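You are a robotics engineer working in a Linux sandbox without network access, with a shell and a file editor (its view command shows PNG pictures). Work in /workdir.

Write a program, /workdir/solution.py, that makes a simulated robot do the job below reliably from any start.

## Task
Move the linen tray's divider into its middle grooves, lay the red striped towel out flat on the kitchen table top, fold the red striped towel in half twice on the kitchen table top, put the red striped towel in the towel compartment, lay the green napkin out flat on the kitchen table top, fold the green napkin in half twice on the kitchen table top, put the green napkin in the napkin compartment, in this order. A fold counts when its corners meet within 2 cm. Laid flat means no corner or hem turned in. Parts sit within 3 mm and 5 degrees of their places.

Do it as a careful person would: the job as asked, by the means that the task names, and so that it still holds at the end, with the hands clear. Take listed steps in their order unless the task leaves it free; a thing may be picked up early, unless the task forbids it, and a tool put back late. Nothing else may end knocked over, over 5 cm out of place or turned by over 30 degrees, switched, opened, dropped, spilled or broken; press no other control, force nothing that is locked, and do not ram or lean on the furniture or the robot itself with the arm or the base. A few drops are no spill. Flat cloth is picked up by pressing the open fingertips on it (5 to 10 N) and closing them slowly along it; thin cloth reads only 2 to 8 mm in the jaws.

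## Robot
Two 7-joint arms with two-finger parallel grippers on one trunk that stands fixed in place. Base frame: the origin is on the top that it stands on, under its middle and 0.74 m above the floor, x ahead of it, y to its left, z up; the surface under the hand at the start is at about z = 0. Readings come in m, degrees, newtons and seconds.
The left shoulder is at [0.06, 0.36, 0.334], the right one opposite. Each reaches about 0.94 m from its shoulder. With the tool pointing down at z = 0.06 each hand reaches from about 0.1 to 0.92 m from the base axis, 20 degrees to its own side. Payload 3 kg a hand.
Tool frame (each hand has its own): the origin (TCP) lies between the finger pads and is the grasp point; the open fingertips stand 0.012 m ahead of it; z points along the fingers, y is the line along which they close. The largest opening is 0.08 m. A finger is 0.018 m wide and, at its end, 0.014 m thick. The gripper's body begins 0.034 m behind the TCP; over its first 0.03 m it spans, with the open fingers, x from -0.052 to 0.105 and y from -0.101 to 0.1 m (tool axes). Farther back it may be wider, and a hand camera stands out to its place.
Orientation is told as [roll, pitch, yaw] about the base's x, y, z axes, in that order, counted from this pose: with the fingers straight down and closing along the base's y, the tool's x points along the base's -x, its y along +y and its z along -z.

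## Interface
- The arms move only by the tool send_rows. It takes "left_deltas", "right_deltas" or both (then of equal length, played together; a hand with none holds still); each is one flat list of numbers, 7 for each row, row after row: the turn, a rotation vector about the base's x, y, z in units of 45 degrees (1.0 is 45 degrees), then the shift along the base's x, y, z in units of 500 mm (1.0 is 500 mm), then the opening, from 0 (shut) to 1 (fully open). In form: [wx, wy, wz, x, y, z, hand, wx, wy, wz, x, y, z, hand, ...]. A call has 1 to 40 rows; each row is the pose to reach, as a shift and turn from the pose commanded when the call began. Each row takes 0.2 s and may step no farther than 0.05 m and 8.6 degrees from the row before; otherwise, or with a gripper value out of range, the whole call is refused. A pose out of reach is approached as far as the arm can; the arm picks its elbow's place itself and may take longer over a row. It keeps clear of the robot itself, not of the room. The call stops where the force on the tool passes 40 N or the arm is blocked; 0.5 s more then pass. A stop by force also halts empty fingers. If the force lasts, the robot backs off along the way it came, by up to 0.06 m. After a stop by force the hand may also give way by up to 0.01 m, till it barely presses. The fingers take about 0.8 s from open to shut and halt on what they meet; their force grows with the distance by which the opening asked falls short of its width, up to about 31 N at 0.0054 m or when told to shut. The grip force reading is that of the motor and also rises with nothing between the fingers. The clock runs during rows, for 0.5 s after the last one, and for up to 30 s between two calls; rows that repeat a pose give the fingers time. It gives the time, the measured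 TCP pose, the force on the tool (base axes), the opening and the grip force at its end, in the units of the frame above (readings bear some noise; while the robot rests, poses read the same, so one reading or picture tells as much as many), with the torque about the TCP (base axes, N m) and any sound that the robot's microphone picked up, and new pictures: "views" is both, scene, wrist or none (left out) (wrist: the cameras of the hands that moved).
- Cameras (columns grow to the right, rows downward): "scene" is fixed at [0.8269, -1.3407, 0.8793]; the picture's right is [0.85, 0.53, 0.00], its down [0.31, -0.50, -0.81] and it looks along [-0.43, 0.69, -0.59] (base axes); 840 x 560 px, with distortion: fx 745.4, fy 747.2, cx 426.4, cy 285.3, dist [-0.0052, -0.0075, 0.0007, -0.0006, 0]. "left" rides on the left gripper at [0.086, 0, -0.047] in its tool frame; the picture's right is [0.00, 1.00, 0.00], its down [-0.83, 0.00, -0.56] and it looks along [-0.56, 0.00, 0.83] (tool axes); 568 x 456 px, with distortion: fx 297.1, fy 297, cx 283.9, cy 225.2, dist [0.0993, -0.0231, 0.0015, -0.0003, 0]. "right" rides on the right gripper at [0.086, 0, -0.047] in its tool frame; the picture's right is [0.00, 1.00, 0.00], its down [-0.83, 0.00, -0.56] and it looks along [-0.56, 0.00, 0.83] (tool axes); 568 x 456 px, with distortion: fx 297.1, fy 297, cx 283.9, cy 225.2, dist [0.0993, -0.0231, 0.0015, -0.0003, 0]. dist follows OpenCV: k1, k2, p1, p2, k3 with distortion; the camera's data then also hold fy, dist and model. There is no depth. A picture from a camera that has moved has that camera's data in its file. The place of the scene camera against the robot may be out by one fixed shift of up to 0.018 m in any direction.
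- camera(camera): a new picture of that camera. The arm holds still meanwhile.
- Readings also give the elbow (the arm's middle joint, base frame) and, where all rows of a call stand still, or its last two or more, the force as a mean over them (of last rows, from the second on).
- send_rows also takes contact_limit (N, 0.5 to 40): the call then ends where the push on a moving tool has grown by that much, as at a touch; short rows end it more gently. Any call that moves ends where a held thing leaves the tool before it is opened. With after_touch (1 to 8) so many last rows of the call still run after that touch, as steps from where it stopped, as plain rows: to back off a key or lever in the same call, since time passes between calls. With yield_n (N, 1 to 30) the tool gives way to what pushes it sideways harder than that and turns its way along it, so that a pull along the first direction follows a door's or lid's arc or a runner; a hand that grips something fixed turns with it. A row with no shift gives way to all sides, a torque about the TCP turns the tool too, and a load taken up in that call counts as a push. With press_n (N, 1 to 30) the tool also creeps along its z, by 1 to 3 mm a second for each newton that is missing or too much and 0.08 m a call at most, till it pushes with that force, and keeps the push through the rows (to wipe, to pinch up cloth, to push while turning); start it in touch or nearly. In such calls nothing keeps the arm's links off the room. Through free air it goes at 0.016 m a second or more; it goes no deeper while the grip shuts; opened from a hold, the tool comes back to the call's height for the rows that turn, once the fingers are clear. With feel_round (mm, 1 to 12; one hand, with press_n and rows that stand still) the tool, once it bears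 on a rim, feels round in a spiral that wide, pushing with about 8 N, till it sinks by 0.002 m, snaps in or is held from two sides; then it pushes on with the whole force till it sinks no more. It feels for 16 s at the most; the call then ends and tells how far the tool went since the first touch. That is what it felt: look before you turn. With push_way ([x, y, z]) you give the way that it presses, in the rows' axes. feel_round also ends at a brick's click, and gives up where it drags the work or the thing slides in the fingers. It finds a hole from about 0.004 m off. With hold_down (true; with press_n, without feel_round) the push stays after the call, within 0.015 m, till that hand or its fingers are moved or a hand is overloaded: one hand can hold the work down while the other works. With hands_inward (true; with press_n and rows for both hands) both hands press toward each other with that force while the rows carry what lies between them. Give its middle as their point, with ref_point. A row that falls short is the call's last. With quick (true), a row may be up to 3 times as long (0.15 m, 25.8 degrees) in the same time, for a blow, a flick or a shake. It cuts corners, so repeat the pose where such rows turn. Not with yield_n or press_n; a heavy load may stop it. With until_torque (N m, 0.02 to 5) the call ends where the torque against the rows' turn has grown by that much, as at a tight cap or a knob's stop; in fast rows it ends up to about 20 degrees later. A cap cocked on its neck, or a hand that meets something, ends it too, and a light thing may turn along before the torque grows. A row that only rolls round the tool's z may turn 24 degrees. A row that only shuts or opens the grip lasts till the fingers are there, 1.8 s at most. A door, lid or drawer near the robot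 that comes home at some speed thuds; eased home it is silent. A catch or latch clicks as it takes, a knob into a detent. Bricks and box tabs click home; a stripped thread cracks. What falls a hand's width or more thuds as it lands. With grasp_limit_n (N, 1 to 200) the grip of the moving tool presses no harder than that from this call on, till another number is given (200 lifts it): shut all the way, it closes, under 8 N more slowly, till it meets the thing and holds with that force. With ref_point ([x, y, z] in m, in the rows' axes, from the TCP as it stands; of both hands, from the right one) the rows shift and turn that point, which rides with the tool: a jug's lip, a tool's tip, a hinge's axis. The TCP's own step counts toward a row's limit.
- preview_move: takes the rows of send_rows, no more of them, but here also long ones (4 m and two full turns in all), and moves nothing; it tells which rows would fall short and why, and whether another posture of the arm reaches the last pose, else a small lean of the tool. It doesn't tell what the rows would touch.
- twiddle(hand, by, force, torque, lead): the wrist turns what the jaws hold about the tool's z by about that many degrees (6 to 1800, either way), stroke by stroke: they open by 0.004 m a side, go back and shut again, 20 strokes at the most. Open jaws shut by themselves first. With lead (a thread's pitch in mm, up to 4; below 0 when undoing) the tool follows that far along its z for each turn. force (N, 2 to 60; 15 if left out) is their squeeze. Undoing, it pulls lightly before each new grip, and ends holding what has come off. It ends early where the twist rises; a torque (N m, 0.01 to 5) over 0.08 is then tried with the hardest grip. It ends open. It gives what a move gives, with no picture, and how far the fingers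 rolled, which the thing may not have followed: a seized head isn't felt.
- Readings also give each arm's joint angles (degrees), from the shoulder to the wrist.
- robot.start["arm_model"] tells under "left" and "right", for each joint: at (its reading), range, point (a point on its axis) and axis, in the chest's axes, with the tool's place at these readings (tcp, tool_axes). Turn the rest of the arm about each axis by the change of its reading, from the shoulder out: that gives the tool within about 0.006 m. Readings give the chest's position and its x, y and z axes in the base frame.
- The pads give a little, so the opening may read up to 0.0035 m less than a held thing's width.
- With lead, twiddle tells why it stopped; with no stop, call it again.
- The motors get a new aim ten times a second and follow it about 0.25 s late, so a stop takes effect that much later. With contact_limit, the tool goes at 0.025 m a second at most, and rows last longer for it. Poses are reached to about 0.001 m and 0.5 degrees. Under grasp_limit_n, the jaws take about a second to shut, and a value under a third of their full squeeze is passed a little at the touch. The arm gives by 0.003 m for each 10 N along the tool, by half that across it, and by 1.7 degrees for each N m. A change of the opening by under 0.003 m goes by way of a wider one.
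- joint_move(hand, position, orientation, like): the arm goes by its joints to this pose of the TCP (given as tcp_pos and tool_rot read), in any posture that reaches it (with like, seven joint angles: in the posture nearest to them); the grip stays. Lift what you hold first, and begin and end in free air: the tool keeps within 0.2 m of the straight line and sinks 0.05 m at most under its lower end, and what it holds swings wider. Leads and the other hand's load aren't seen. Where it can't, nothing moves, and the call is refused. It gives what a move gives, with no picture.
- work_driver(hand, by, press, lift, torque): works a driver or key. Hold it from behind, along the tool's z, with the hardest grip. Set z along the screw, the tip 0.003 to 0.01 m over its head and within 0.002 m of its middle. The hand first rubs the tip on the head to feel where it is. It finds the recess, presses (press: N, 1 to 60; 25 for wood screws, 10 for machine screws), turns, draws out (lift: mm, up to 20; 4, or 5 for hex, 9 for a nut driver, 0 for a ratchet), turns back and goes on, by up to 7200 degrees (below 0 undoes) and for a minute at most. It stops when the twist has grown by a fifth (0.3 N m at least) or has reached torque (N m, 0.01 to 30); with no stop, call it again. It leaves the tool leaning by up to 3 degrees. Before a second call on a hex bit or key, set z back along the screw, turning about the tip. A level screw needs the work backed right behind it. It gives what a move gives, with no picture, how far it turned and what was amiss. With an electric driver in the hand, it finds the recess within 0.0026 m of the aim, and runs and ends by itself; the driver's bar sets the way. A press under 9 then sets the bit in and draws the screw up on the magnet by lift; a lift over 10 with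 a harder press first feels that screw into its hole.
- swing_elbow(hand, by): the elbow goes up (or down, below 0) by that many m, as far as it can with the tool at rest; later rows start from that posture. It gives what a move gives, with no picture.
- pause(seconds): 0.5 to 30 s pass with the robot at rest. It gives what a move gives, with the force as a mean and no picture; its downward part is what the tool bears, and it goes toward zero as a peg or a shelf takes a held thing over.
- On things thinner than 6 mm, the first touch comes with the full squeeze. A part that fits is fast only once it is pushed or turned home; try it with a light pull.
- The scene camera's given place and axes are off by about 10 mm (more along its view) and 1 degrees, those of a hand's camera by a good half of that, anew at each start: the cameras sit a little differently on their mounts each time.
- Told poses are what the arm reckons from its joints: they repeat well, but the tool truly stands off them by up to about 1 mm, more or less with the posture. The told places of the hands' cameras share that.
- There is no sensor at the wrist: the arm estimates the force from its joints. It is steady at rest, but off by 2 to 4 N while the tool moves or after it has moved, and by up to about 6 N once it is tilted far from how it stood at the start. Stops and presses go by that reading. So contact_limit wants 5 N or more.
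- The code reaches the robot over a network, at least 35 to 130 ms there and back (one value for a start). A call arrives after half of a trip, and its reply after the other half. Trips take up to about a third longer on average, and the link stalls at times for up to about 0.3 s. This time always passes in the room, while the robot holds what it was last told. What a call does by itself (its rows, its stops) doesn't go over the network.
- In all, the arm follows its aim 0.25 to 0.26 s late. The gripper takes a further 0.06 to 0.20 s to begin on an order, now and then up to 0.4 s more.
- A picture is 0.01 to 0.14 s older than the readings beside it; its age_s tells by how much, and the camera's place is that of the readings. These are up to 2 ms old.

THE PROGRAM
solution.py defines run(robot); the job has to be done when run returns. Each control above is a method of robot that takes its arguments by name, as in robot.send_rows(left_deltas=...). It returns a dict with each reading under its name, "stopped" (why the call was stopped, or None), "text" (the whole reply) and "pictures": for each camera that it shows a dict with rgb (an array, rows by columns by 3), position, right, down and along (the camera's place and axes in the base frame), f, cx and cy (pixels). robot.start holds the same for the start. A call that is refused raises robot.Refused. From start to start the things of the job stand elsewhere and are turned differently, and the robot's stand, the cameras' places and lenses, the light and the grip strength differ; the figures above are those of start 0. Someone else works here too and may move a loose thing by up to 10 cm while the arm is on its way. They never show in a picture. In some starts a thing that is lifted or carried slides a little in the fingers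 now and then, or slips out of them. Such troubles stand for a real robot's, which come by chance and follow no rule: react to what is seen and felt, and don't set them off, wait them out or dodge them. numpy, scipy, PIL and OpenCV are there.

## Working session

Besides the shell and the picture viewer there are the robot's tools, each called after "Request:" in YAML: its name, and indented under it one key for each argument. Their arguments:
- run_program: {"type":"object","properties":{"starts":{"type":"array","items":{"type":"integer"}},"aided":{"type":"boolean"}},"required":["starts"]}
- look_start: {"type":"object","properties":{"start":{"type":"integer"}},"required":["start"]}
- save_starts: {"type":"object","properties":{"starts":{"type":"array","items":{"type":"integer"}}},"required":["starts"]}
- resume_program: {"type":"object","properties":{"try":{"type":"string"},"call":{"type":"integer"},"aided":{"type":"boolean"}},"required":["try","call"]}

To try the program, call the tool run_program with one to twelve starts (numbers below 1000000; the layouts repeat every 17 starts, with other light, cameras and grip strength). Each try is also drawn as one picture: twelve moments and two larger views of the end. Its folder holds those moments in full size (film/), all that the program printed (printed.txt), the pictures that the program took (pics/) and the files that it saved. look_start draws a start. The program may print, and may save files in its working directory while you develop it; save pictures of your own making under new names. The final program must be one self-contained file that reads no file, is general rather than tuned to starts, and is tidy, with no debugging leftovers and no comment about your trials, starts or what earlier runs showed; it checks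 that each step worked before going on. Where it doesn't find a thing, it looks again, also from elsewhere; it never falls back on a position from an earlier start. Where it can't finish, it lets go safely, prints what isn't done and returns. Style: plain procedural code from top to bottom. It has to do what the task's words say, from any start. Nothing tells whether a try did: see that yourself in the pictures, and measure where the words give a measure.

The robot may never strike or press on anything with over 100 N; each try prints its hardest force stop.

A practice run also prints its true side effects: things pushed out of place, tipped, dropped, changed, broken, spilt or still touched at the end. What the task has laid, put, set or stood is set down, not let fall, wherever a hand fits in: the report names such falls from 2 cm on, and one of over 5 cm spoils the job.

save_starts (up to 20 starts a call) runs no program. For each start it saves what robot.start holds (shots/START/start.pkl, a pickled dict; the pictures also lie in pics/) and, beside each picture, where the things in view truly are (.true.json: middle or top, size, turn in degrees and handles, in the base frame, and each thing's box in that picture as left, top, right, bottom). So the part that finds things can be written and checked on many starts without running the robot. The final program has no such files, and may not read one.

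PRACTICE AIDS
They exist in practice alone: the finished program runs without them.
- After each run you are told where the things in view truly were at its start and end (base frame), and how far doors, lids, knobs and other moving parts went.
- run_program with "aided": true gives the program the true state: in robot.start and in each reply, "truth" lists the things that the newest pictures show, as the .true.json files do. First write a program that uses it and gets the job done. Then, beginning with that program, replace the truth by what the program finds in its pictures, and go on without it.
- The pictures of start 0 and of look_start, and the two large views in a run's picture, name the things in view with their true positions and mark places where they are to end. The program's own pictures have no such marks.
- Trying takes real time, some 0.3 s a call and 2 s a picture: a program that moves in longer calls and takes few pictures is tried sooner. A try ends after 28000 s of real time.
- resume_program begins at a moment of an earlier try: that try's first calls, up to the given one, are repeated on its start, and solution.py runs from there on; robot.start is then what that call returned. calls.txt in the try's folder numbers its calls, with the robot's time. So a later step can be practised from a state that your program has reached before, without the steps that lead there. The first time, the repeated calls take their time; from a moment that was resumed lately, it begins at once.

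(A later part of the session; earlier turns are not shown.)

```bash
cd /workdir; cat src/d_hands.py
```

```text
# ---------------------------------------------------------------- looking about

PARKED = {'left': way((0.46, 0.64, 0.30), -60, WIDE), 'right': way((0.48, -0.48, 0.30), 0, WIDE)}


def rise(hands, z, opening=None):
    ways = {hand: [way(at(tcp(hand), max(z, tcp(hand)[2])), None, opening)] for hand in hands}
    if any(tcp(hand)[2] < z - 0.01 for hand in hands):
        move(**ways)


def station(**places):
    """Send the named hands to their waypoints and park the other, keeping over whatever is on the table."""
    ways = {hand: [places.get(hand, PARKED[hand])] for hand in HANDS}
    ways = {hand: w for hand, w in ways.items() if gap(w[0][0], tcp(hand)) > 0.003 or abs(w[0][1] - S['aim'][hand][0]) > 1}
    if ways:
        rise(ways, 0.16)
        move(**ways)
    for hand in ways:
        raise_elbow(hand, 35)


def view_of(hand, spot, height=0.40):
    r, direction = radius(hand, spot), bearing(hand, spot)
    out = np.clip(r + 0.06, 0.38, 0.58)
    return viewpoint(at(SHOULDER[hand] + out * toward(direction), height), direction, max(0, heading([height, r + 0.06 - out])))


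def box_round(p, half):
    return p[0] - half, p[0] + half, p[1] - half, p[1] + half


def bench():
    """The middle of the free table top that both hands reach."""
    return np.array([S['table']['front'] - 0.17, S['table']['left'] - 0.22])


def find(cloth, tag='find'):
    """The cloth's outline as seen from above, wherever it lies on the table."""
    places = [bench(), (0.36, -0.66), (0.1, -0.7), (0.36, -0.35), S['tray']['middle'], (0.22, 0.1)]
    for spot in S['last seen'][cloth] + places:
        for _ in range(3):
            hand = 'left' if spot[1] > -0.2 else 'right'
            station(**{hand: view_of(hand, spot, 0.44 if hand == 'left' else 0.38)})
            shape = see_cloth(picture(hand, tag), cloth, box_round(spot, 0.33))
            if shape is None or shape['area'] < 0.003:
                break
            if not shape['cut'] or gap(shape['middle'], spot) < 0.03:
                S['last seen'][cloth] = [shape['middle']]
                return shape
            spot = shape['middle']
    raise Trouble(f'the {cloth} is nowhere to be seen')


def survey():
    """Calibrate the hand cameras on the table's grain and measure the table."""
    views = {'left': [((0.42, 0.33, 0.40), -45, 0), ((0.42, 0.20, 0.26), 45, 20), ((0.45, 0.42, 0.22), -135, 30)],
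             'right': [((0.40, -0.50, 0.42), -30, 0), ((0.42, -0.52, 0.28), 60, 25), ((0.45, -0.35, 0.25), -90, 30)]}
    boxes = {'left': (0.15, 0.62, 0.03, 0.55), 'right': (0.12, 0.62, -0.85, -0.22)}
    pics = {hand: [] for hand in HANDS}
    for k in range(3):
        station(**{hand: viewpoint(*views[hand][k]) for hand in HANDS})
        for hand in HANDS:
            pics[hand].append(picture(hand, 'cal'))
    for hand in HANDS:
        learn_wood(pics[hand][0], boxes[hand])
        S['mount'][hand] = mount_error(pics[hand], boxes[hand])
    over_bench = remount(pics['left'][0], S['mount']['left'])
    station(left=tray_view((0.35, -0.1)), right=view_of('right', (0.33, -0.68)))
    S['table'] = {'front': table_edge(over_bench, (0.45, 0.8, 0.15, 0.4), 0),
                  'left': table_edge(over_bench, (0.25, 0.5, 0.4, 0.75), 1),
                  'right': table_edge(picture('right', 'edge'), (0.1, 0.55, -1.05, -0.7), 1)}
    log('table', S['table'], S['wood'])


# ---------------------------------------------------------------- the divider

def tray_view(spot):
    return viewpoint((spot[0], spot[1] + 0.03, 0.40), -90, 3)


def find_tray():
    """Measure the tray's place; returns the picture that shows it."""
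    spots = [S['tray']['middle']] if 'tray' in S else []
    for spot in spots + [(0.35, -0.1), (0.35, 0.08), (0.3, -0.17)]:
        station(left=tray_view(spot), right=view_of('right', (0.33, -0.68)))
        pic = picture('left', 'tray')
        tray = see_tray(pic)
        if tray:
            S['tray'] = tray
            return pic
    raise Trouble('the tray is nowhere to be seen')


def seat_divider(tray, sideways):
    """Lower the held divider into the middle grooves, feeling for them round the aim."""
    tries = [(0, 0), (1, 0), (-1, 0), (0, 1), (0, -1), (1, 1), (-1, -1), (1, -1), (-1, 1), (2, 0), (-2, 0), (0, 2), (0, -2), (3, 0), (-3, 0)]
    for a, b in tries:
        xy = in_tray(tray, sideways[0] + a * 0.0013, sideways[1] + b * 0.0013, 0.0)
        go('left', way(at(tcp('left'), 0.125), lean=(0, 0)), way(at(xy, 0.125), lean=(0, 0)), step=0.03)
        for limit in (6, 9, 9):
            play(plan({'left': [way(at(xy, 0.066), lean=(0, 0))]}, 0.03, 0), contact_limit=limit)
            log('seat', a, b, st('left'))
            if not 0.071 < tcp('left')[2] < 0.108:
                break
        if tcp('left')[2] <= 0.071:
            return
    raise Trouble('the divider would not go into its grooves')


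def set_divider():
    for attempt in range(5):
        pic = find_tray()
        tray = see_grooves(pic, S['tray']) or S['tray']
        rough = see_divider(pic, tray)
        if rough is None:
            continue
        if abs(rough) < 0.01:
            S['half'] = read_labels(pic, tray)
            return
        yaw = heading(tray['along']) - 90
        go('left', way(in_tray(tray, rough, 0.0, 0.15), yaw, 0.04, (0, 0)))
        exact = see_divider_edge(picture('left', 'div'), tray, rough)
        if exact is None or abs(exact - rough) > 0.005:
            continue
        go('left', way(in_tray(tray, exact, 0.0, 0.068), lean=(0, 0)), step=0.03)
        grip(['left'], 0)
        log('div grip', st('left'))
        if jaws('left') > 0.003:
            go('left', way(at(tcp('left'), 0.125), lean=(0, 0)), step=0.015)
            seat_divider(tray, (exact - rough, 0.0))
        grip(['left'], 0.04)
    raise Trouble('the divider is not in its middle grooves')


# ---------------------------------------------------------------- taking hold of cloth

PINCH_Z = 0.014


def level_lean(hand, p, yaw):
    """A lean that keeps both fingertips level and lets the hand work at a low place; None if there is none."""
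    if abs(yaw - bearing(hand, p) + 45 * SIDE[hand]) > 160:
        return None
    leans = (leaning(yaw, degrees) for degrees in sorted(range(-39, 22, 3), key=abs))
    return next((lean for lean in leans if reaches(hand, p, lean) and headroom(p, yaw, lean) > 0.005), None)


def pinch_at(hand, edge, inward, yaw=None):
    """The waypoint for pinching a cloth at a point of its edge, one finger on it and one beside it; None if out of reach."""
    opening = D['opening']
    p = at(edge + inward * (opening / 2 - 0.004), PINCH_Z)
    if not over_table(at(edge, 0), 0.002) or over_tray(p, 0.035):
        return None
    easiest = easy_yaw(hand, p, heading(inward) + 90, 180)
    for yaw in [easiest, easy_yaw(hand, p, easiest + 180)] if yaw is None else [easy_yaw(hand, p, yaw)]:
        lean = level_lean(hand, p, yaw)
        if lean is not None:
            return way(p, yaw, opening, lean)
    return None


def above(spot, z):
    return way(at(spot[0], z), spot[1], spot[3], spot[2])


def still_there(hand, cloth, shape, p):
    """Whether the cloth under the hand still lies as it was seen."""
    pic = picture(hand, 'hover')
    points = grid(box_round(p, 0.07), 0.002)[::2, ::2]
    rgb, seen = redraw(pic, points)
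    before, now = lookup(shape, shape['mask'], points[..., :2]), dyed(pic, cloth, *colours(rgb))
    gone, come = morph(before, cv2.MORPH_ERODE, 5) & seen, ~morph(before, cv2.MORPH_DILATE, 10) & seen
    log('still there', now[gone].mean() if gone.any() else None, now[come].mean() if come.any() else None)
    return (not gone.any() or now[gone].mean() > 0.4) and (not come.any() or now[come].mean() < 0.3)


def squeeze_fully(hand):
    """Shut the jaws again until they hold with their full force."""
    for remedy in range(3):
        if not holding(hand) or squeeze(hand) > 15:
            return
        if remedy == 0:
            grip([hand], 0)
        elif remedy == 1:
            play({hand: [here(hand, 0)] * 2}, grasp_limit_n=200)
        else:
            play({hand: [here(hand, jaws(hand) + 0.003), here(hand, 0), here(hand, 0)]})
        log('RESHUT', remedy, st(hand))


def pinch(cloth, shape, **spots):
    """Press the open fingertips on the cloth and close them along it. The hands stay down."""
    move(**{hand: [way(at(spot[0], z), spot[1], spot[3]) for z in (max(0.1, tcp(hand)[2] - 0.12), 0.1)] for hand, spot in spots.items()})
    if not all(still_there(hand, cloth, shape, spot[0]) for hand, spot in spots.items()):
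        raise Trouble(f'the {cloth} has been moved')
    move(step=0.03, **{hand: [above(spot, 0.036)] for hand, spot in spots.items()})
    for hand, spot in spots.items():
        play(plan({hand: [above(spot, 0.021)]}, 0.012, 0))
        play({hand: [here(hand, share * spot[3]) for share in (1, 1, 1, 1, 0.8, 0.6, 0.4, 0.2, 0, 0)]}, press_n=8)
        log('pressed', st(hand))
        play({hand: [here(hand, 0)]})
        squeeze_fully(hand)
        log('PINCH', 'ok' if holding(hand) else 'MISS', st(hand))
    return all(holding(hand) for hand in spots)


def let_go(hands, sweep=None):
    """Open low over the table and come away, on request first stroking the hem flat along a direction."""
    play({hand: [here(hand, D['opening'])] * 2 for hand in hands})
    if sweep is not None:
        move(step=0.012, **{hand: [way(tcp(hand) + at(sweep, 0))] for hand in hands})
    move(step=0.02, **{hand: [way(tcp(hand) + 0.05 * UP)] for hand in hands})


def pull_taut(least, most):
    """Draw the left hand away from the right until the cloth between them is taut; returns a span just short of that."""
    direction = unit(tcp('left') - tcp('right'))
    go('left', way(tcp('right') + least * direction, lean=S['aim']['left'][1]), step=0.02)
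    before = np.array(S['now']['right_contact_force'])
    log('taut from', least, st('left'), st('right'))
    for limit in (6, 7, 8):
        why = play(plan({'left': [way(tcp('right') + most * direction, lean=S['aim']['left'][1])]}, 0.02, 0), contact_limit=limit)
        pull = (np.array(S['now']['right_contact_force']) - before) @ direction
        log('TAUT', gap(tcp('left'), tcp('right')), pull, st('left'), st('right'))
        if not why or pull > 1.5:
            break
    if not (holding('left') and holding('right')):
        raise Trouble('the cloth slipped out')
    return gap(tcp('left'), tcp('right')) - 0.006
```

```bash
cd /workdir; cat src/e_spread.py
```

```text
# ---------------------------------------------------------------- laying a cloth out

SIZE = {'towel': (0.42, 0.30), 'napkin': (0.31, 0.31)}
INSET = 0.02  # how far along a hem from its corner a hand takes it


def hem_beside(shape, index, side, distance):
    """The outline's point at a distance from one of its points, the way into the cloth there, and how crooked it is."""
    line = shape['outline']
    steps = side * np.arange(int(distance / MM) - 25, int(distance / MM) + 16)
    middle, direction, scatter = line_through(line[(index + steps) % len(line)])
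    stray = abs((line[index] - middle) @ across(direction))
    return line[(index + steps[25]) % len(line)], side * across(direction), scatter / 0.002 + stray / 0.012


def edge_spots(hand, shape, cloth, corners):
    """Places to pinch, best first: the towel's corners, the napkin's hems near its corners, else any edge."""
    choices = []
    for corner in corners:
        choices.append((corner['flaw'] + (1.5 if cloth == 'napkin' else 0), corner['at'], unit(corner['back'] + corner['ahead'])))
        for side in (-1, 1):
            edge, inward, crooked = hem_beside(shape, corner['index'], side, 0.065)
            choices.append((corner['flaw'] + crooked + (2 if cloth == 'towel' else 0), edge, inward))
    for index in range(0, len(shape['outline']), 30):
        edge, inward, crooked = hem_beside(shape, index, 1, 0.025)
        choices.append((6 + crooked - 20 * gap(edge, shape['middle']) / 2 + 1, edge, inward))
    choices.sort(key=lambda choice: choice[0])
    spots = ((flaw, pinch_at(hand, edge, inward)) for flaw, edge, inward in choices)
    return [(flaw, spot) for flaw, spot in spots if spot and all(gap(spot[0], old) > 0.02 for old in S['missed'])]


def pinch_edge(hand, shape, cloth, corners):
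    spots = edge_spots(hand, shape, cloth, corners)
    if not spots:
        return False
    flaw, spot = spots[0]
    log('edge spot', flaw, spot[0], spot[1], truth(cloth)[0])
    if pinch(cloth, shape, **{hand: spot}):
        go(hand, way(tcp(hand) + 0.04 * UP), step=0.015)
        squeeze_fully(hand)
    if not holding(hand):
        S['missed'].append(spot[0])
        let_go([hand])
    return holding(hand)


def hang_place():
    return bench() + [0.04, -0.095]


def side_view(spot, direction, distance, z, slant):
    return viewpoint(at(spot[:2] - distance * toward(direction), z), direction, slant)


def hang_up(cloth):
    """Lift the cloth by the right hand and bring it to hang over the bench, in the left camera's view."""
    p, height = tcp('right'), np.hypot(*SIZE[cloth]) + 0.12
    go('left', side_view(hang_place(), -90, 0.42, 0.45, 62))
    out = SHOULDER['right'] + max(0.42, radius('right', p)) * toward(bearing('right', p))
    path = [way(at(out, 0.25)), way(at(out, height))]
    if p[1] < -0.25:
        path = [way(at(out, 0.25)), way((0.40, -0.6, height - 0.05), 0), way((0.48, -0.25, height), 30)]
    go('right', *path, way(at(hang_place(), height), 60), ease=5)
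    squeeze_fully('right')
    S['last seen'][cloth] = [bench()]


def lowest_tip(cloth):
    """Two views of the hanging cloth give the place just above its lowest tip."""
    views = []
    for direction in (-140, -90):
        go('left', side_view(hang_place(), direction, 0.28, 0.36, 66))
        pic = picture('left', 'tip')
        views.append((pic['position'], hanging_tips(pic, cloth, tcp('right'))))
    (eye, tips), (other_eye, other_tips) = views
    found = []
    for tip, middle in tips:
        for other_tip, other_middle in other_tips:
            point, miss = meeting(eye, tip, other_eye, other_tip)
            found.append((point[2] + 4 * miss, miss, point, meeting(eye, middle, other_eye, other_middle)[0]))
    if not found:
        raise Trouble(f'the {cloth} does not hang in the hand')
    _, miss, tip, middle = min(found, key=lambda f: f[0])
    log('TIP', miss, tip, middle, truth(cloth)[0], st('right'))
    return at(tip[:2] + np.clip(middle - tip, -0.015, 0.015)[:2], tip[2] + 0.018) if miss < 0.015 else None


def take_lowest_tip(cloth):
    """The left hand takes the lowest corner of the cloth that hangs from the right; returns the distance between the hands."""
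    rest(1.0)
    tips = hanging_tips(picture('left', 'rough'), cloth, tcp('right'))
    if not tips:
        raise Trouble(f'the {cloth} does not hang in the hand')
    length = tcp('right')[2] - tips[0][0][2]
    log('HANG', length, st('right'), truth(cloth)[0])
    if length < 0.26:
        raise Trouble(f'the {cloth} hangs bunched up')
    for attempt in range(3):
        go('right', way(at(hang_place(), length + 0.25), 60 + 40 * attempt), ease=4)
        target = lowest_tip(cloth)
        if target is None:
            continue
        forward, lean = at(toward(-85), 0), leaning(-85, 85)
        back = way(target - 0.12 * forward - 0.045 * UP, -85, WIDE, lean)
        go('left', back)
        go('left', way(target - 0.045 * UP, lean=lean), way(target + 0.006 * forward, lean=lean), step=0.025)
        picture('left', 'air'); log('air', st('left'), truth(cloth)[0])
        play({'left': [here('left', 0)] * 2})
        squeeze_fully('left')
        log('AIR', 'ok' if holding('left') else 'MISS', st('left'))
        if holding('left'):
            return gap(tcp('left'), tcp('right'))
        go('left', back)
    raise Trouble(f'the hanging tip of the {cloth} could not be taken')


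def pair(right, direction, span, z):
    """Waypoints for both hands, the left one a span from the right, with their cameras on the outside."""
    return {'right': way(at(right, z), direction), 'left': way(at(right + span * toward(direction), z), direction - 180)}


def together(*pairs, **options):
    move(**{hand: [p[hand] for p in pairs] for hand in HANDS}, **options)


def swap_for_far_tip(cloth):
    """The right hand lets go; the left trails the cloth on the bench by its corner and the right pinches the far end."""
    length, x, y = np.hypot(*SIZE[cloth]), bench()[0] - 0.01, hang_place()[1]
    together({'right': way((x, y - 0.12, 0.22), 90), 'left': way((x, y + 0.13, 0.26), -90)}, ease=3)
    go('right', way(at(tcp('right'), 0.1)))
    grip(['right'], WIDE)
    together({'right': way((x, y - 0.3, 0.25)), 'left': way((x, y + 0.08, length + 0.06))}, ease=3)
    end = max(length - 0.25, 0.14)
    go('left', way((x, y - 0.06, length + 0.04)), way((x, y + 0.07, length - 0.04)), way((x, y + 0.07 + 1.15 * (length - 0.04 - end), end)),
       step=0.03, ease=3)
    for attempt in range(3):
        go('right', viewpoint((x - 0.03, 0.08, 0.32), 70, 25))
        shape = see_cloth(picture('right', 'trail'), cloth, (x - 0.2, x + 0.2, 0.02, 0.5))
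        if shape is None:
            break
        far = shape['outline'][:, 1].min() + 0.05
        shape['middle'] = tcp('left')[:2]
        if pinch_edge('right', shape, cloth, [c for c in shape['corners'] if c['at'][1] < far]):
            return
    raise Trouble(f'the far end of the {cloth} could not be taken')


def lay_diagonal(cloth, span):
    """Draw the cloth, stretched between opposite corners, in over the table's front edge; the right hand lets go."""
    front = S['table']['front']
    direction = 70 if cloth == 'towel' else 62
    end = np.array([front - 0.36, S['table']['left'] - 0.38])
    together(pair(np.array([front + 0.05, end[1] - 0.05]), 90, span, 0.30), pair(np.array([front + 0.05, end[1] - 0.05]), 90, span, 0.09), ease=3)
    laid = pair(end, direction, span, 0.05)
    together(laid, step=0.028)
    move(right=[way(at(end, 0.02))], left=[way(laid['left'][0] - 0.02 * UP, lean=leaning(direction - 180, 12))])
    let_go(['right'])


def exposed_hems(shape, cloth, held=None):
    """Whole long hems that lie open to view, best first: flaw, the corner for the right hand and that for the left."""
    corners = [(c['at'], c['flaw']) for c in shape['corners']]
    if held is not None:
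        corners = [c for c in corners if gap(c[0], held) > 0.1] + [(held, 0.0)]
    stripes = stripe_directions(shape) if cloth == 'towel' else None
    hems = []
    for a, flaw_a in corners:
        for b, flaw_b in corners:
            if abs(heading(b - a) - 90) > 65 or abs(gap(a, b) / SIZE[cloth][0] - 0.98) > 0.12:
                continue
            line = a + np.linspace(0.06, 0.94, 30)[:, None] * (b - a)
            line = line[~lookup(shape, shape['unseen'], line) & (np.linalg.norm(line - b, axis=1) > (0.09 if b is held else 0))]
            for inward in (across(unit(b - a)), -across(unit(b - a))) if len(line) > 10 else ():
                inside, outside = lookup(shape, shape['mask'], line + 0.022 * inward), lookup(shape, shape['mask'], line - 0.018 * inward)
                if cloth == 'towel':
                    inside &= np.abs(wrap(lookup(shape, stripes, line + 0.035 * inward) - heading(b - a), 180)) < 25
                    outside &= (np.arange(len(line)) < 4) | (np.arange(len(line)) > len(line) - 4 * (b is not held))
                flaw = 8 * np.mean(~inside | outside) + flaw_a + flaw_b + 8 * abs(gap(a, b) / SIZE[cloth][0] - 1)
                hems.append({'flaw': flaw, 'right': a, 'left': b, 'inward': inward})
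    hems.sort(key=lambda hem: hem['flaw'])
    log('hems', [(round(h['flaw'], 1), np.round(h['right'], 2).tolist(), np.round(h['left'], 2).tolist()) for h in hems[:3]], truth(cloth))
    return [hem for hem in hems if hem['flaw'] < 4.5]


def hem_spots(hem):
    """The pinches near both ends of a hem, with the cameras on the outside."""
    along = unit(hem['left'] - hem['right'])
    return {'right': pinch_at('right', hem['right'] + INSET * along, hem['inward'], heading(along)),
            'left': pinch_at('left', hem['left'] - INSET * along, hem['inward'], heading(along) - 180)}


def take_hem(cloth):
    """After the diagonal lay: bring both hands to the ends of one hem."""
    for attempt in range(4):
        go('right', way(at(tcp('right'), 0.15)), viewpoint(at(bench() - [0.13, 0.14], 0.42), 0, 22))
        shape = see_cloth(picture('right', 'diag'), cloth, box_round(bench(), 0.3))
        if shape is None:
            break
        held = tcp('left')[:2] + 0.018 * unit(tcp('left')[:2] - shape['middle']) if holding('left') else None
        for hem in exposed_hems(shape, cloth, held):
            spots = hem_spots(hem)
            if hem['left'] is held:
                del spots['left']
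            elif holding('left'):
                spots = {hand: spots[hand] for hand in ('right', 'left')}
            if all(spots.values()):
                break
        else:
            break
        if 'left' in spots and holding('left'):
            let_go(['left'])
            rise(['left'], 0.14)
        if pinch(cloth, shape, **spots):
            return
        let_go([hand for hand in spots])
    raise Trouble(f'no hem of the {cloth} could be taken')


def lay_flat(cloth):
    """Lift the cloth by both ends of a hem and draw it in over the table's front edge."""
    front, (length, depth) = S['table']['front'], SIZE[cloth]
    span = min(gap(tcp('left')[:2], tcp('right')[:2]), length - 2 * INSET) - 0.015
    middle = S['table']['left'] - max(length / 2 + 0.015, 0.20)
    move(step=0.02, **{hand: [way(at(tcp(hand) + 0.008 * unit(tcp(OTHER[hand]) - tcp(hand)), 0.07))] for hand in HANDS})
    for hand in HANDS:
        squeeze_fully(hand)
    together(pair(np.array([front - 0.13, middle - span / 2]), 90, span, depth + 0.05), ease=3)
    span = pull_taut(span, length + 0.01)
    y, near = middle - span / 2, front - 0.025 - depth + 0.025
    together(*[pair(np.array([x, y]), 90, span, z) for x, z in ((front + 0.05, depth + 0.03), (front + 0.05, 0.08))], ease=3)
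    picture('right', 'hung'); log('hung', truth(cloth))
    together(*[pair(np.array([x, y]), 90, span, z) for x, z in ((front - 0.06, 0.06), (near + 0.03, 0.045), (near, 0.019))], step=0.025)
    for hand in HANDS: picture(hand, 'laid')
    log('laid', st('left'), st('right'), truth(cloth))
    let_go(HANDS, (-0.03, 0) if D['wipe'] else None)
    S['last seen'][cloth] = [bench()]


def lies_flat(shape, cloth):
    fit = rectangle_of(shape)
    log('RECT', fit['quad'], fit['missing'], fit['stray'], fit['length'], fit['depth'], shape['area'], truth(cloth))
    return (not shape['cut'] and fit['missing'].max() < 0.012 and fit['stray'] < 0.014
            and np.allclose([fit['length'], fit['depth']], SIZE[cloth], rtol=0.06))


def unfurl(cloth, shape):
    """From a heap to a hem held at both ends."""
    if shape['middle'][1] > -0.2:
        station(right=way((0.42, -0.05, 0.25), 45, WIDE))
    if not pinch_edge('right', shape, cloth, shape['corners']):
        raise Trouble(f'the {cloth} could not be pinched up')
    S['missed'] = []
    hang_up(cloth)
    span, diagonal = take_lowest_tip(cloth), np.hypot(*SIZE[cloth])
    log('SPAN', span, span / diagonal)
    if span < (0.86 if cloth == 'towel' else 0.68) * diagonal:
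        swap_for_far_tip(cloth)
        span = gap(tcp('left'), tcp('right'))
        go('right', way(tcp('right') + [0, 0.02, 0.08]))
    together(pair(np.array([bench()[0] + 0.04, 0.1]), 90, span - 0.04, 0.32), ease=3)
    lay_diagonal(cloth, pull_taut(span - 0.04, diagonal + 0.02) - 0.005)
    take_hem(cloth)


def lay_out(cloth):
    """Work the cloth until it lies flat on the bench; returns its outline."""
    for attempt in range(D['rounds']):
        shape = find(cloth)
        if lies_flat(shape, cloth) and all(hem_spots(far_hem(shape)).values()):
            return shape
        try:
            hems = [spots for spots in map(hem_spots, exposed_hems(shape, cloth)) if all(spots.values())]
            if not hems:
                unfurl(cloth, shape)
            elif not pinch(cloth, shape, **hems[0]):
                raise Trouble('a pinch missed')
            lay_flat(cloth)
        except Trouble as trouble:
            log('TROUBLE', trouble, st('left'), st('right'))
            set_down(cloth)
    raise Trouble(f'the {cloth} could not be laid flat')


def set_down(cloth):
    """Lower whatever the hands hold onto the table and open them."""
    holders = [hand for hand in HANDS if holding(hand)]
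    for hand in HANDS:
        if hand not in holders and S['aim'][hand][2] < 0.06:
            grip([hand], D['opening'])
    lifted = [hand for hand in holders if tcp(hand)[2] > 0.03]
    if len(holders) == 1 and lifted:
        hand = holders[0]
        rise([OTHER[hand]], 0.2)
        go(OTHER[hand], PARKED[OTHER[hand]])
        spot = bench() if tcp(hand)[1] > -0.25 else np.array([0.36, -0.55])
        go(hand, way(at(spot + [0.06, 0.04], 0.5), -60 * SIDE[hand]), way(at(spot - [0.03, 0.08], 0.04)), ease=3)
        S['last seen'][cloth] = [spot]
    elif lifted:
        span = min(gap(tcp('left'), tcp('right')) - 0.01, 0.36)
        together(*[pair(bench() + [x, -span / 2], 90, span, z) for x, z in ((0.08, 0.3), (-0.06, 0.04))], ease=3)
    if holders:
        let_go(holders)
```

```bash
cd /workdir; cat src/f_fold.py src/z_dev.py; cat dev/x1.py
```

```text
# ---------------------------------------------------------------- folding and putting away

def far_hem(shape):
    quad = rectangle_of(shape)['quad']
    return {'right': quad[1], 'left': quad[2], 'inward': across(unit(quad[2] - quad[1]))}


def corner_shift(hand, cloth, places):
    """How far the cloth's corners under the hand lie from where they are expected."""
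    pic = picture(hand, 'midfold')
    shifts = []
    for place in places:
        shape = see_cloth(pic, cloth, box_round(place, 0.08))
        shifts += [c['at'] - place for c in (shape['corners'] if shape else []) if gap(c['at'], place) < 0.04 and c['flaw'] < 1.5]
    log('shift', hand, places, shifts, truth(cloth)[0])
    return np.mean(shifts, axis=0) if shifts else np.zeros(2)


def fold_over(cloth, targets, corners, direction, z):
    """Carry the pinched edge over to its targets, correcting them by the corners that the hands see on the way."""
    starts = {hand: tcp(hand)[:2] for hand in targets}
    width = np.mean([gap(starts[hand], targets[hand]) for hand in targets])
    arc = [(0.03, 0.035), (0.25, 0.02 + 0.27 * width), (0.5, 0.02 + 0.36 * width), (0.68, 0.02 + 0.3 * width)]
    move(step=0.025, **{hand: [way(at(starts[hand] + share * (targets[hand] - starts[hand]), height)) for share, height in arc]
                        for hand in targets})
    targets = {hand: targets[hand] + corner_shift(hand, cloth, corners[hand]) for hand in targets}
    move(step=0.02, **{hand: [way(at(targets[hand] - 0.02 * direction, z + 0.025)), way(at(targets[hand], z))]
                       for hand in targets})
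    for hand in targets: picture(hand, 'folded')
    log('folded', *[st(h) for h in targets], truth(cloth))
    let_go(list(targets), 0.03 * direction if D['wipe'] else None)


def fold_once(cloth, shape):
    """Both hands lay the far hem on the near one."""
    quad, hem = rectangle_of(shape)['quad'], far_hem(shape)
    if not pinch(cloth, shape, **hem_spots(hem)):
        raise Trouble('a pinch missed')
    along = unit(quad[3] - quad[0])
    short = -across(along) * (D['opening'] - 0.008)
    fold_over(cloth, {'right': quad[0] + INSET * along + short, 'left': quad[3] - INSET * along + short},
              {'right': [quad[0]], 'left': [quad[3]]}, across(along), 0.02)


def fold_again(cloth, shape):
    """The left hand lays the strip's left end on its right end."""
    quad = rectangle_of(shape)['quad']
    start, end = (quad[2] + quad[3]) / 2, (quad[0] + quad[1]) / 2
    direction = unit(end - start)
    spot = pinch_at('left', start, direction, heading(direction) + 90)
    if spot is None or not pinch(cloth, shape, left=spot):
        raise Trouble('a pinch missed')
    target = end - direction * (D['opening'] - 0.008)
    pull = next((p for p in np.arange(0, 0.12, 0.01) if headroom(at(target + (0.04 - p) * direction, 0.02), spot[1], (0, 0)) > 0.005), 0.12)
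    if pull:
        go('left', way(at(tcp('left'), 0.028)), way(at(spot[0][:2] - pull * direction, 0.028)), step=0.015)
    fold_over(cloth, {'left': target - pull * direction}, {'left': list(quad[:2] - pull * direction)}, direction, 0.024)


def put_away(cloth, shape):
    """The left hand draws the folded cloth over the tray's rim into its compartment."""
    quad, tray = rectangle_of(shape)['quad'], S['tray']
    side = D['carry']
    ends = {1: (quad[2] + quad[3]) / 2, -1: (quad[0] + quad[1]) / 2}
    inward, length = unit(ends[-side] - ends[side]), gap(ends[1], ends[-1])
    half = S['half'][cloth]
    turn = -180 if half > 0 else 0
    spot = pinch_at('left', ends[side], inward, heading(inward) - 90 + turn)
    if spot is None or not pinch(cloth, shape, left=spot):
        raise Trouble('a pinch missed')
    yaw, along = heading(tray['along']) + turn, half * 0.104
    stop = min(length / 2 - 0.015, TRAY_WIDTH / 2 - 0.042)
    lifted = way(at(spot[0][:2] + 0.5 * length * inward, length + 0.05))
    start = [way(in_tray(tray, along, TRAY_WIDTH / 2 + 0.03, length + 0.05), yaw)]
    go('left', way(at(spot[0], 0.04)), step=0.015)
    squeeze_fully('left')
    go('left', lifted, *start, step=0.035, ease=3)
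    picture('left', 'carry'); log('carry', st('left'), truth(cloth))
    go('left', *[way(in_tray(tray, along, s, z)) for s, z in ((0.08, 0.095), (0.04 - stop, 0.06), (-stop, 0.03))], step=0.022)
    picture('left', 'put'); log('put', st('left'), truth(cloth))
    let_go(['left'])


def do_cloth(cloth):
    S['missed'] = []
    shape = lay_out(cloth)
    for step in (fold_once, fold_again):
        for attempt in range(3):
            try:
                step(cloth, shape)
                break
            except Trouble as trouble:
                log('TROUBLE', trouble)
                set_down(cloth)
                shape = find(cloth)
        if step is fold_again:
            find_tray()
        shape = find(cloth, step.__name__)
        lies_flat(shape, cloth)
    put_away(cloth, shape)
    find_tray()
    log('END', truth(cloth))


def run(robot):
    S.update({'robot': robot, 'now': {k: v for k, v in robot.start.items() if k != 'pictures'}, 'aim': {}, 'wood': {},
              'mount': {hand: np.zeros(6) for hand in HANDS}, 'last seen': {'towel': [(0.33, -0.68)], 'napkin': [(0.45, -0.68)]}})
    for hand in HANDS:
        read_aim(hand, 0, WIDE)
    dev_start(robot)
    try:
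        survey()
        set_divider()
        do_cloth(D['cloth'])
    except Exception:
        log(traceback.format_exc())


import time, pickle, traceback
D = {'t0': time.time(), 'n': 0, 'calls': 0, 'truth': None, 'lane': 0}
def log(*a):
    def plain(x):
        if isinstance(x, (np.ndarray, float, np.floating)): return np.round(x, 4).tolist()
        if isinstance(x, (list, tuple)): return [plain(y) for y in x]
        if isinstance(x, dict): return {k: plain(y) for k, y in x.items()}
        return x
    t = ' '.join(str(plain(x)) for x in a)
    if D.get('quiet'): return
    with open('log.txt', 'a') as f: f.write(f"[{time.time()-D['t0']:.0f}s {S['now']['clock']:.1f} c{D['calls']}] {t}\n")
def st(h):
    L = S['now']
    return f"{h[0].upper()} {np.round(L[h+'_tcp_pos'],3).tolist()} {[int(x) for x in L[h+'_tool_rot']]} F{[int(x) for x in L[h+'_contact_force']]} w{L[h+'_gripper_width']} g{L[h+'_grasp_force']:.0f} q{[int(x) for x in L[h+'_joint angles']]}"
def dev_call(reply):
    D['calls'] += 1
    if reply.get('truth'): D['truth'] = reply['truth']
def dev_save(pic, tag):
    D['n'] += 1
    png = cv2.imencode('.png', pic['rgb'][:, :, ::-1])[1]
    keep = {k: v for k, v in S.items() if k not in ('robot', 'now')}
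    pickle.dump({'pic': {**pic, 'rgb': None}, 'png': png, 'truth': D['truth'], 'S': keep, 'calls': D['calls'],
                 'now': {k: v for k, v in S['now'].items() if k not in ('arm_model', 'truth')}}, open(f"s{D['n']:03d}_{pic['hand']}_{tag}.pkl", 'wb'))
def truth(cloth):
    for t in D['truth'] or []:
        if cloth in t['name'] and 'own_corners' in t: return np.array(t['own_corners']), t['lies_open']
    return np.zeros((4, 3)), None
LAYOUTS = [0.3734, 0.3442, 0.3581, 0.4321, 0.4224, 0.4454, 0.4293, 0.3984, 0.3761, 0.4456, 0.3932, 0.3126, 0.3457, 0.4309, 0.3882, 0.3931, 0.3596]
LAYOUTZ = [0.3248, 0.306, 0.3199, 0.3388, 0.314, 0.3119, 0.3562, 0.2675, 0.283, 0.3378, 0.2905, 0.3486, 0.3541, 0.3414, 0.2712, 0.261, 0.2641]
D.update(opening=0.036, wipe=False, carry=1, rounds=3, cloth='towel')
def dev_start(robot):
    p = robot.start['right_tcp_pos']
    k = int(np.argmin(np.hypot(np.array(LAYOUTS) - p[0], np.array(LAYOUTZ) - p[2])))
    D.update(lane=k, cloth=['towel', 'napkin'][k % 2], opening=[0.036, 0.028][k // 2 % 2], wipe=k // 2 in (2, 3, 5), carry=[1, -1][k // 2 in (1, 2, 5)])
    log('lane', {x: D[x] for x in ('lane', 'cloth', 'opening', 'wipe', 'carry')})
def tr(c='napkin'):
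    t = truth(c); return (np.round(t[0], 3), t[1])
def flat_pinch(spots, opening, force=8, n=6):
    move(**{h: [way(at(p, z), yaw, opening, (0, 0)) for z in (max(0.1, tcp(h)[2] - 0.12), 0.1, 0.036)] for h, (p, yaw) in spots.items()})
    for h, (p, yaw) in spots.items():
        play(plan({h: [way(at(p, 0.024), lean=(0, 0))]}, 0.012, 0))
    play({h: [here(h, opening)] * 4 for h in spots}, press_n=force) if len(spots) == 1 else [play({h: [here(h, opening)] * 4}, press_n=force) for h in spots]
    for h in spots:
        log('down', st(h))
        play({h: [here(h, s * opening) for s in [1] + list(np.linspace(1, 0, n + 1)[1:]) + [0]]}, press_n=force)
        log('pressed', st(h))
        play({h: [here(h, 0)]})
        if holding(h) and squeeze(h) < 15:
            play({h: [here(h, jaws(h) + 0.003), here(h, 0), here(h, 0)]})
        log('PINCH', opening, force, st(h))
def top(tag):
    station(left=view_of('left', (0.42, 0.32), 0.44))
    sh = see_cloth(picture('left', tag), 'napkin', box_round((0.42, 0.32), 0.33))
    r = rectangle_of(sh); log('RECT', tag, np.round(r['quad'], 3), r['missing'], r['stray'], tr())
    return r['quad']
def crease1(q, opening=0.05):
    a, b = (q[0] + q[1]) / 2, (q[2] + q[3]) / 2
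    u = unit(b - a)
    flat_pinch({'right': (a + 0.02 * u, heading(u)), 'left': (b - 0.02 * u, heading(u) - 180)}, opening)
    for h in HANDS: picture(h, 'pinched')
    span = gap(tcp('left')[:2], tcp('right')[:2]); r = tcp('right')[:2]
    together(pair(r, 90, span, 0.05), pair(r, 90, span, 0.21), step=0.025, ease=2)
    picture('right', 'hung'); log('hung', st('left'), st('right'), tr())
    together(pair(np.array([0.58, r[1]]), 90, span, 0.21), step=0.025, ease=3)
    rest(0.5)
    together(*[pair(np.array([x, r[1]]), 90, span, z) for x, z in ((0.54, 0.16), (0.42, 0.05), (0.385, 0.02))], step=0.022)
    picture('right', 'laid'); log('laid', tr())
    D['opening'] = opening
    let_go(HANDS)
    return top('fold1')
def crease2(q, opening=0.06, force=8):
    a, b = (q[0] + q[1]) / 2, (q[2] + q[3]) / 2
    m = (a + b) / 2
    flat_pinch({'left': (m, heading(b - a) - 90)}, opening, force)
    picture('left', 'pinched2')
    go('left', way(at(m, 0.08)), step=0.02)
    go('right', viewpoint((m[0] - 0.27, m[1] - 0.2, 0.22), 35, 62))
    picture('right', 'side'); log('lift', st('left'), tr())
    go('left', way(at(m, 0.21)), step=0.02)
    picture('right', 'side'); log('lift', st('left'), tr())
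    go('left', way(at(m + [0, 0.04], 0.16)), way(at(m + [0, 0.16], 0.05)), way(at(m + [0, 0.19], 0.022)), step=0.022)
    picture('right', 'side'); log('laid2', st('left'), tr())
    let_go(['left'])
    return top('fold2')
Q = np.array([[.2624, .1727], [.5835, .1718], [.5838, .4907], [.2632, .4905]])
def fold1(q, shift=0.0, opening=0.05, endx=0.385):
    a, b = (q[0] + q[1]) / 2 + [shift, 0], (q[2] + q[3]) / 2 + [shift, 0]
    u = unit(b - a)
    spots = {'right': (a + 0.02 * u, heading(u)), 'left': (b - 0.02 * u, heading(u) - 180)}
    move(**{h: [way(at(p, z), yaw, opening, (0, 0)) for z in (max(0.1, tcp(h)[2] - 0.12), 0.1, 0.036)] for h, (p, yaw) in spots.items()})
    move(step=0.01, **{h: [way(at(p, 0.018), lean=(0, 0))] for h, (p, yaw) in spots.items()})
    r = call('send_rows', **{h + '_deltas': deltas(h, [here(h, s * opening) for s in (1, 1, 1, 1, .8, .6, .4, .2, 0, 0)]) for h in HANDS}, press_n=8)
    for h in HANDS: S['aim'][h] = S['aim'][h][:2] + (0,)
    log('both', r['stopped'], st('left'), st('right'))
    grip(HANDS, 0)
    span = gap(tcp('left')[:2], tcp('right')[:2]); r = tcp('right')[:2]
    together(pair(r, 90, span, 0.05), pair(np.array([0.5, r[1]]), 90, span, 0.19), pair(np.array([endx + 0.195, r[1]]), 90, span, 0.2), step=0.025, ease=2)
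    together(*[pair(np.array([endx + x, r[1]]), 90, span, z) for x, z in ((0.155, 0.16), (0.035, 0.05), (0, 0.02))], step=0.022)
    D['opening'] = opening
    let_go(HANDS)
    go('right', way(at(tcp('right'), 0.16)), way((0.35, -0.1, 0.3)))
    go('left', way(at(tcp('left'), 0.16)), view_of('left', (0.42, 0.32), 0.44))
    sh = see_cloth(picture('left', 'fold1'), 'napkin', box_round((0.42, 0.32), 0.33))
    r = rectangle_of(sh); log('RECT', np.round(r['quad'], 3), r['missing'], r['stray'], tr())
    return r['quad']
def trial(tag, h, p, yaw, opening, force, lean0=(0, 0), lean1=None, slide=(0, 0), n=5, restore=True):
    lean0 = np.array(lean0, float); lean1 = lean0 if lean1 is None else np.array(lean1, float)
    go(h, way(at(tcp(h), max(0.06, tcp(h)[2]))), way(at(p, 0.06), yaw, opening, lean0))
    go(h, way(at(p, 0.020), lean=lean0), step=0.015)
    P = tcp(h)
    rows = [(P, yaw, lean0, opening)] * 4 + [(P + s * at(slide, 0), yaw, lean0 + s * (lean1 - lean0), opening * (1 - s)) for s in list(np.linspace(0, 1, n + 1)[1:]) + [1]]
    play({h: rows}, press_n=force); log('  pressed', st(h))
    play({h: [here(h, 0)]})
    if holding(h) and squeeze(h) < 15: play({h: [here(h, jaws(h) + 0.003), here(h, 0), here(h, 0)]})
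    P = tcp(h)
    go(h, way(P + 0.03 * UP, lean=lean1), step=0.015)
    picture(h, tag); log('TRIAL', tag, st(h), tr())
    if restore:
        go(h, way(at(P, 0.0145), lean=lean1), step=0.015)
        play({h: [(at(P, 0.0135) - s * at(slide, 0), yaw, lean0, opening * s) for s in (0.25, 0.5, 0.75, 1, 1)]})
def layers():
    q = fold1(Q, 0.005)
    xo, xc, y0, y1 = (q[1][0] + q[2][0]) / 2, (q[0][0] + q[3][0]) / 2, q[0][1], q[3][1]
    trial('straddle', 'left', (xo - 0.001, 0.33), 0, 0.05, 8)
    trial('plow_open', 'left', (xo - 0.016, 0.43), -90, 0.04, 8, leaning(180, 4), leaning(180, 10), (-0.018, 0))
    trial('f25', 'left', (xo - 0.035, 0.24), 0, 0.04, 25)
    trial('f15_fast', 'left', (xo - 0.05, 0.40), 0, 0.04, 15, n=1)
    go('left', way(at(tcp('left'), 0.16)), PARKED['left'])
    go('right', way((0.38, 0.1, 0.16), 90))
    trial('plow_closed', 'right', (xc + 0.014, 0.24), 90, 0.04, 8, leaning(0, 4), leaning(0, 10), (0.018, 0))
    trial('along_closed', 'right', (xc + 0.008, 0.35), 0, 0.05, 8)
    trial('plow_end', 'right', (0.45, y0 + 0.014), 0, 0.04, 8, leaning(90, 4), leaning(90, 10), (0, 0.018))
    top('end')
def trial2(tag, h, p, yaw, opening, force, n=5, wob=0.0, limit=None, lift=0.05):
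    z0 = np.zeros(2)
    go(h, way(at(tcp(h), max(0.05, tcp(h)[2]))), way(at(p, 0.05), yaw, opening, z0))
    go(h, way(at(p, 0.018), lean=z0), step=0.015)
    picture(h, 'pre'); before = truth('napkin')[0]
    P = tcp(h); t0 = S['now']['clock']
    rows = [(P, yaw, z0, opening)] * 4 + [(P + [wob * s, 0, 0], yaw, z0, opening * (1 - s)) for s in list(np.linspace(0, 1, n + 1)[1:]) + [1]]
    play({h: rows}, press_n=force, **({'grasp_limit_n': limit} if limit else {})); log('  pressed', S['now']['clock'] - t0, tcp(h), st(h))
    play({h: [here(h, 0)]}, grasp_limit_n=200)
    if holding(h) and squeeze(h) < 15: play({h: [here(h, jaws(h) + 0.003), here(h, 0), here(h, 0)]})
    P = tcp(h)
    go(h, way(P + lift * UP, lean=z0), step=0.015)
    picture(h, tag); log('TRIAL', tag, jaws(h), squeeze(h), np.round((truth('napkin')[0] - before) * 1000).astype(int).tolist())
    go(h, way(at(P, 0.014), lean=z0), step=0.015)
    play({h: [(at(P, 0.0125) + [0.001 * s, 0, 0], yaw, z0, (opening + 0.01) * s) for s in (0.25, 0.5, 0.75, 1, 1)]})
def layers2():
    xo = 0.533
    go('left', way((xo, 0.33, 0.15), -170))
    trial2('slow8', 'left', (xo - 0.02, 0.332), -175, 0.05, 8, n=20, wob=0.004)
    trial2('f8_o30', 'left', (xo - 0.02, 0.252), -175, 0.03, 8, n=6, wob=0.002)
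    trial2('f10_o80', 'left', (xo - 0.02, 0.412), -175, 0.08, 10, n=10, wob=0.003)
    trial2('f20_o50', 'left', (xo - 0.02, 0.332), -175, 0.05, 20, n=8, wob=0.002)
    trial2('f4_o50', 'left', (xo - 0.02, 0.292), -175, 0.05, 4, n=8, wob=0.002)
    trial2('f10_fast', 'left', (xo - 0.02, 0.372), -175, 0.05, 10, n=1)
    trial2('f10_in5', 'left', (xo - 0.05, 0.332), -175, 0.06, 10, n=8, wob=0.002)
```

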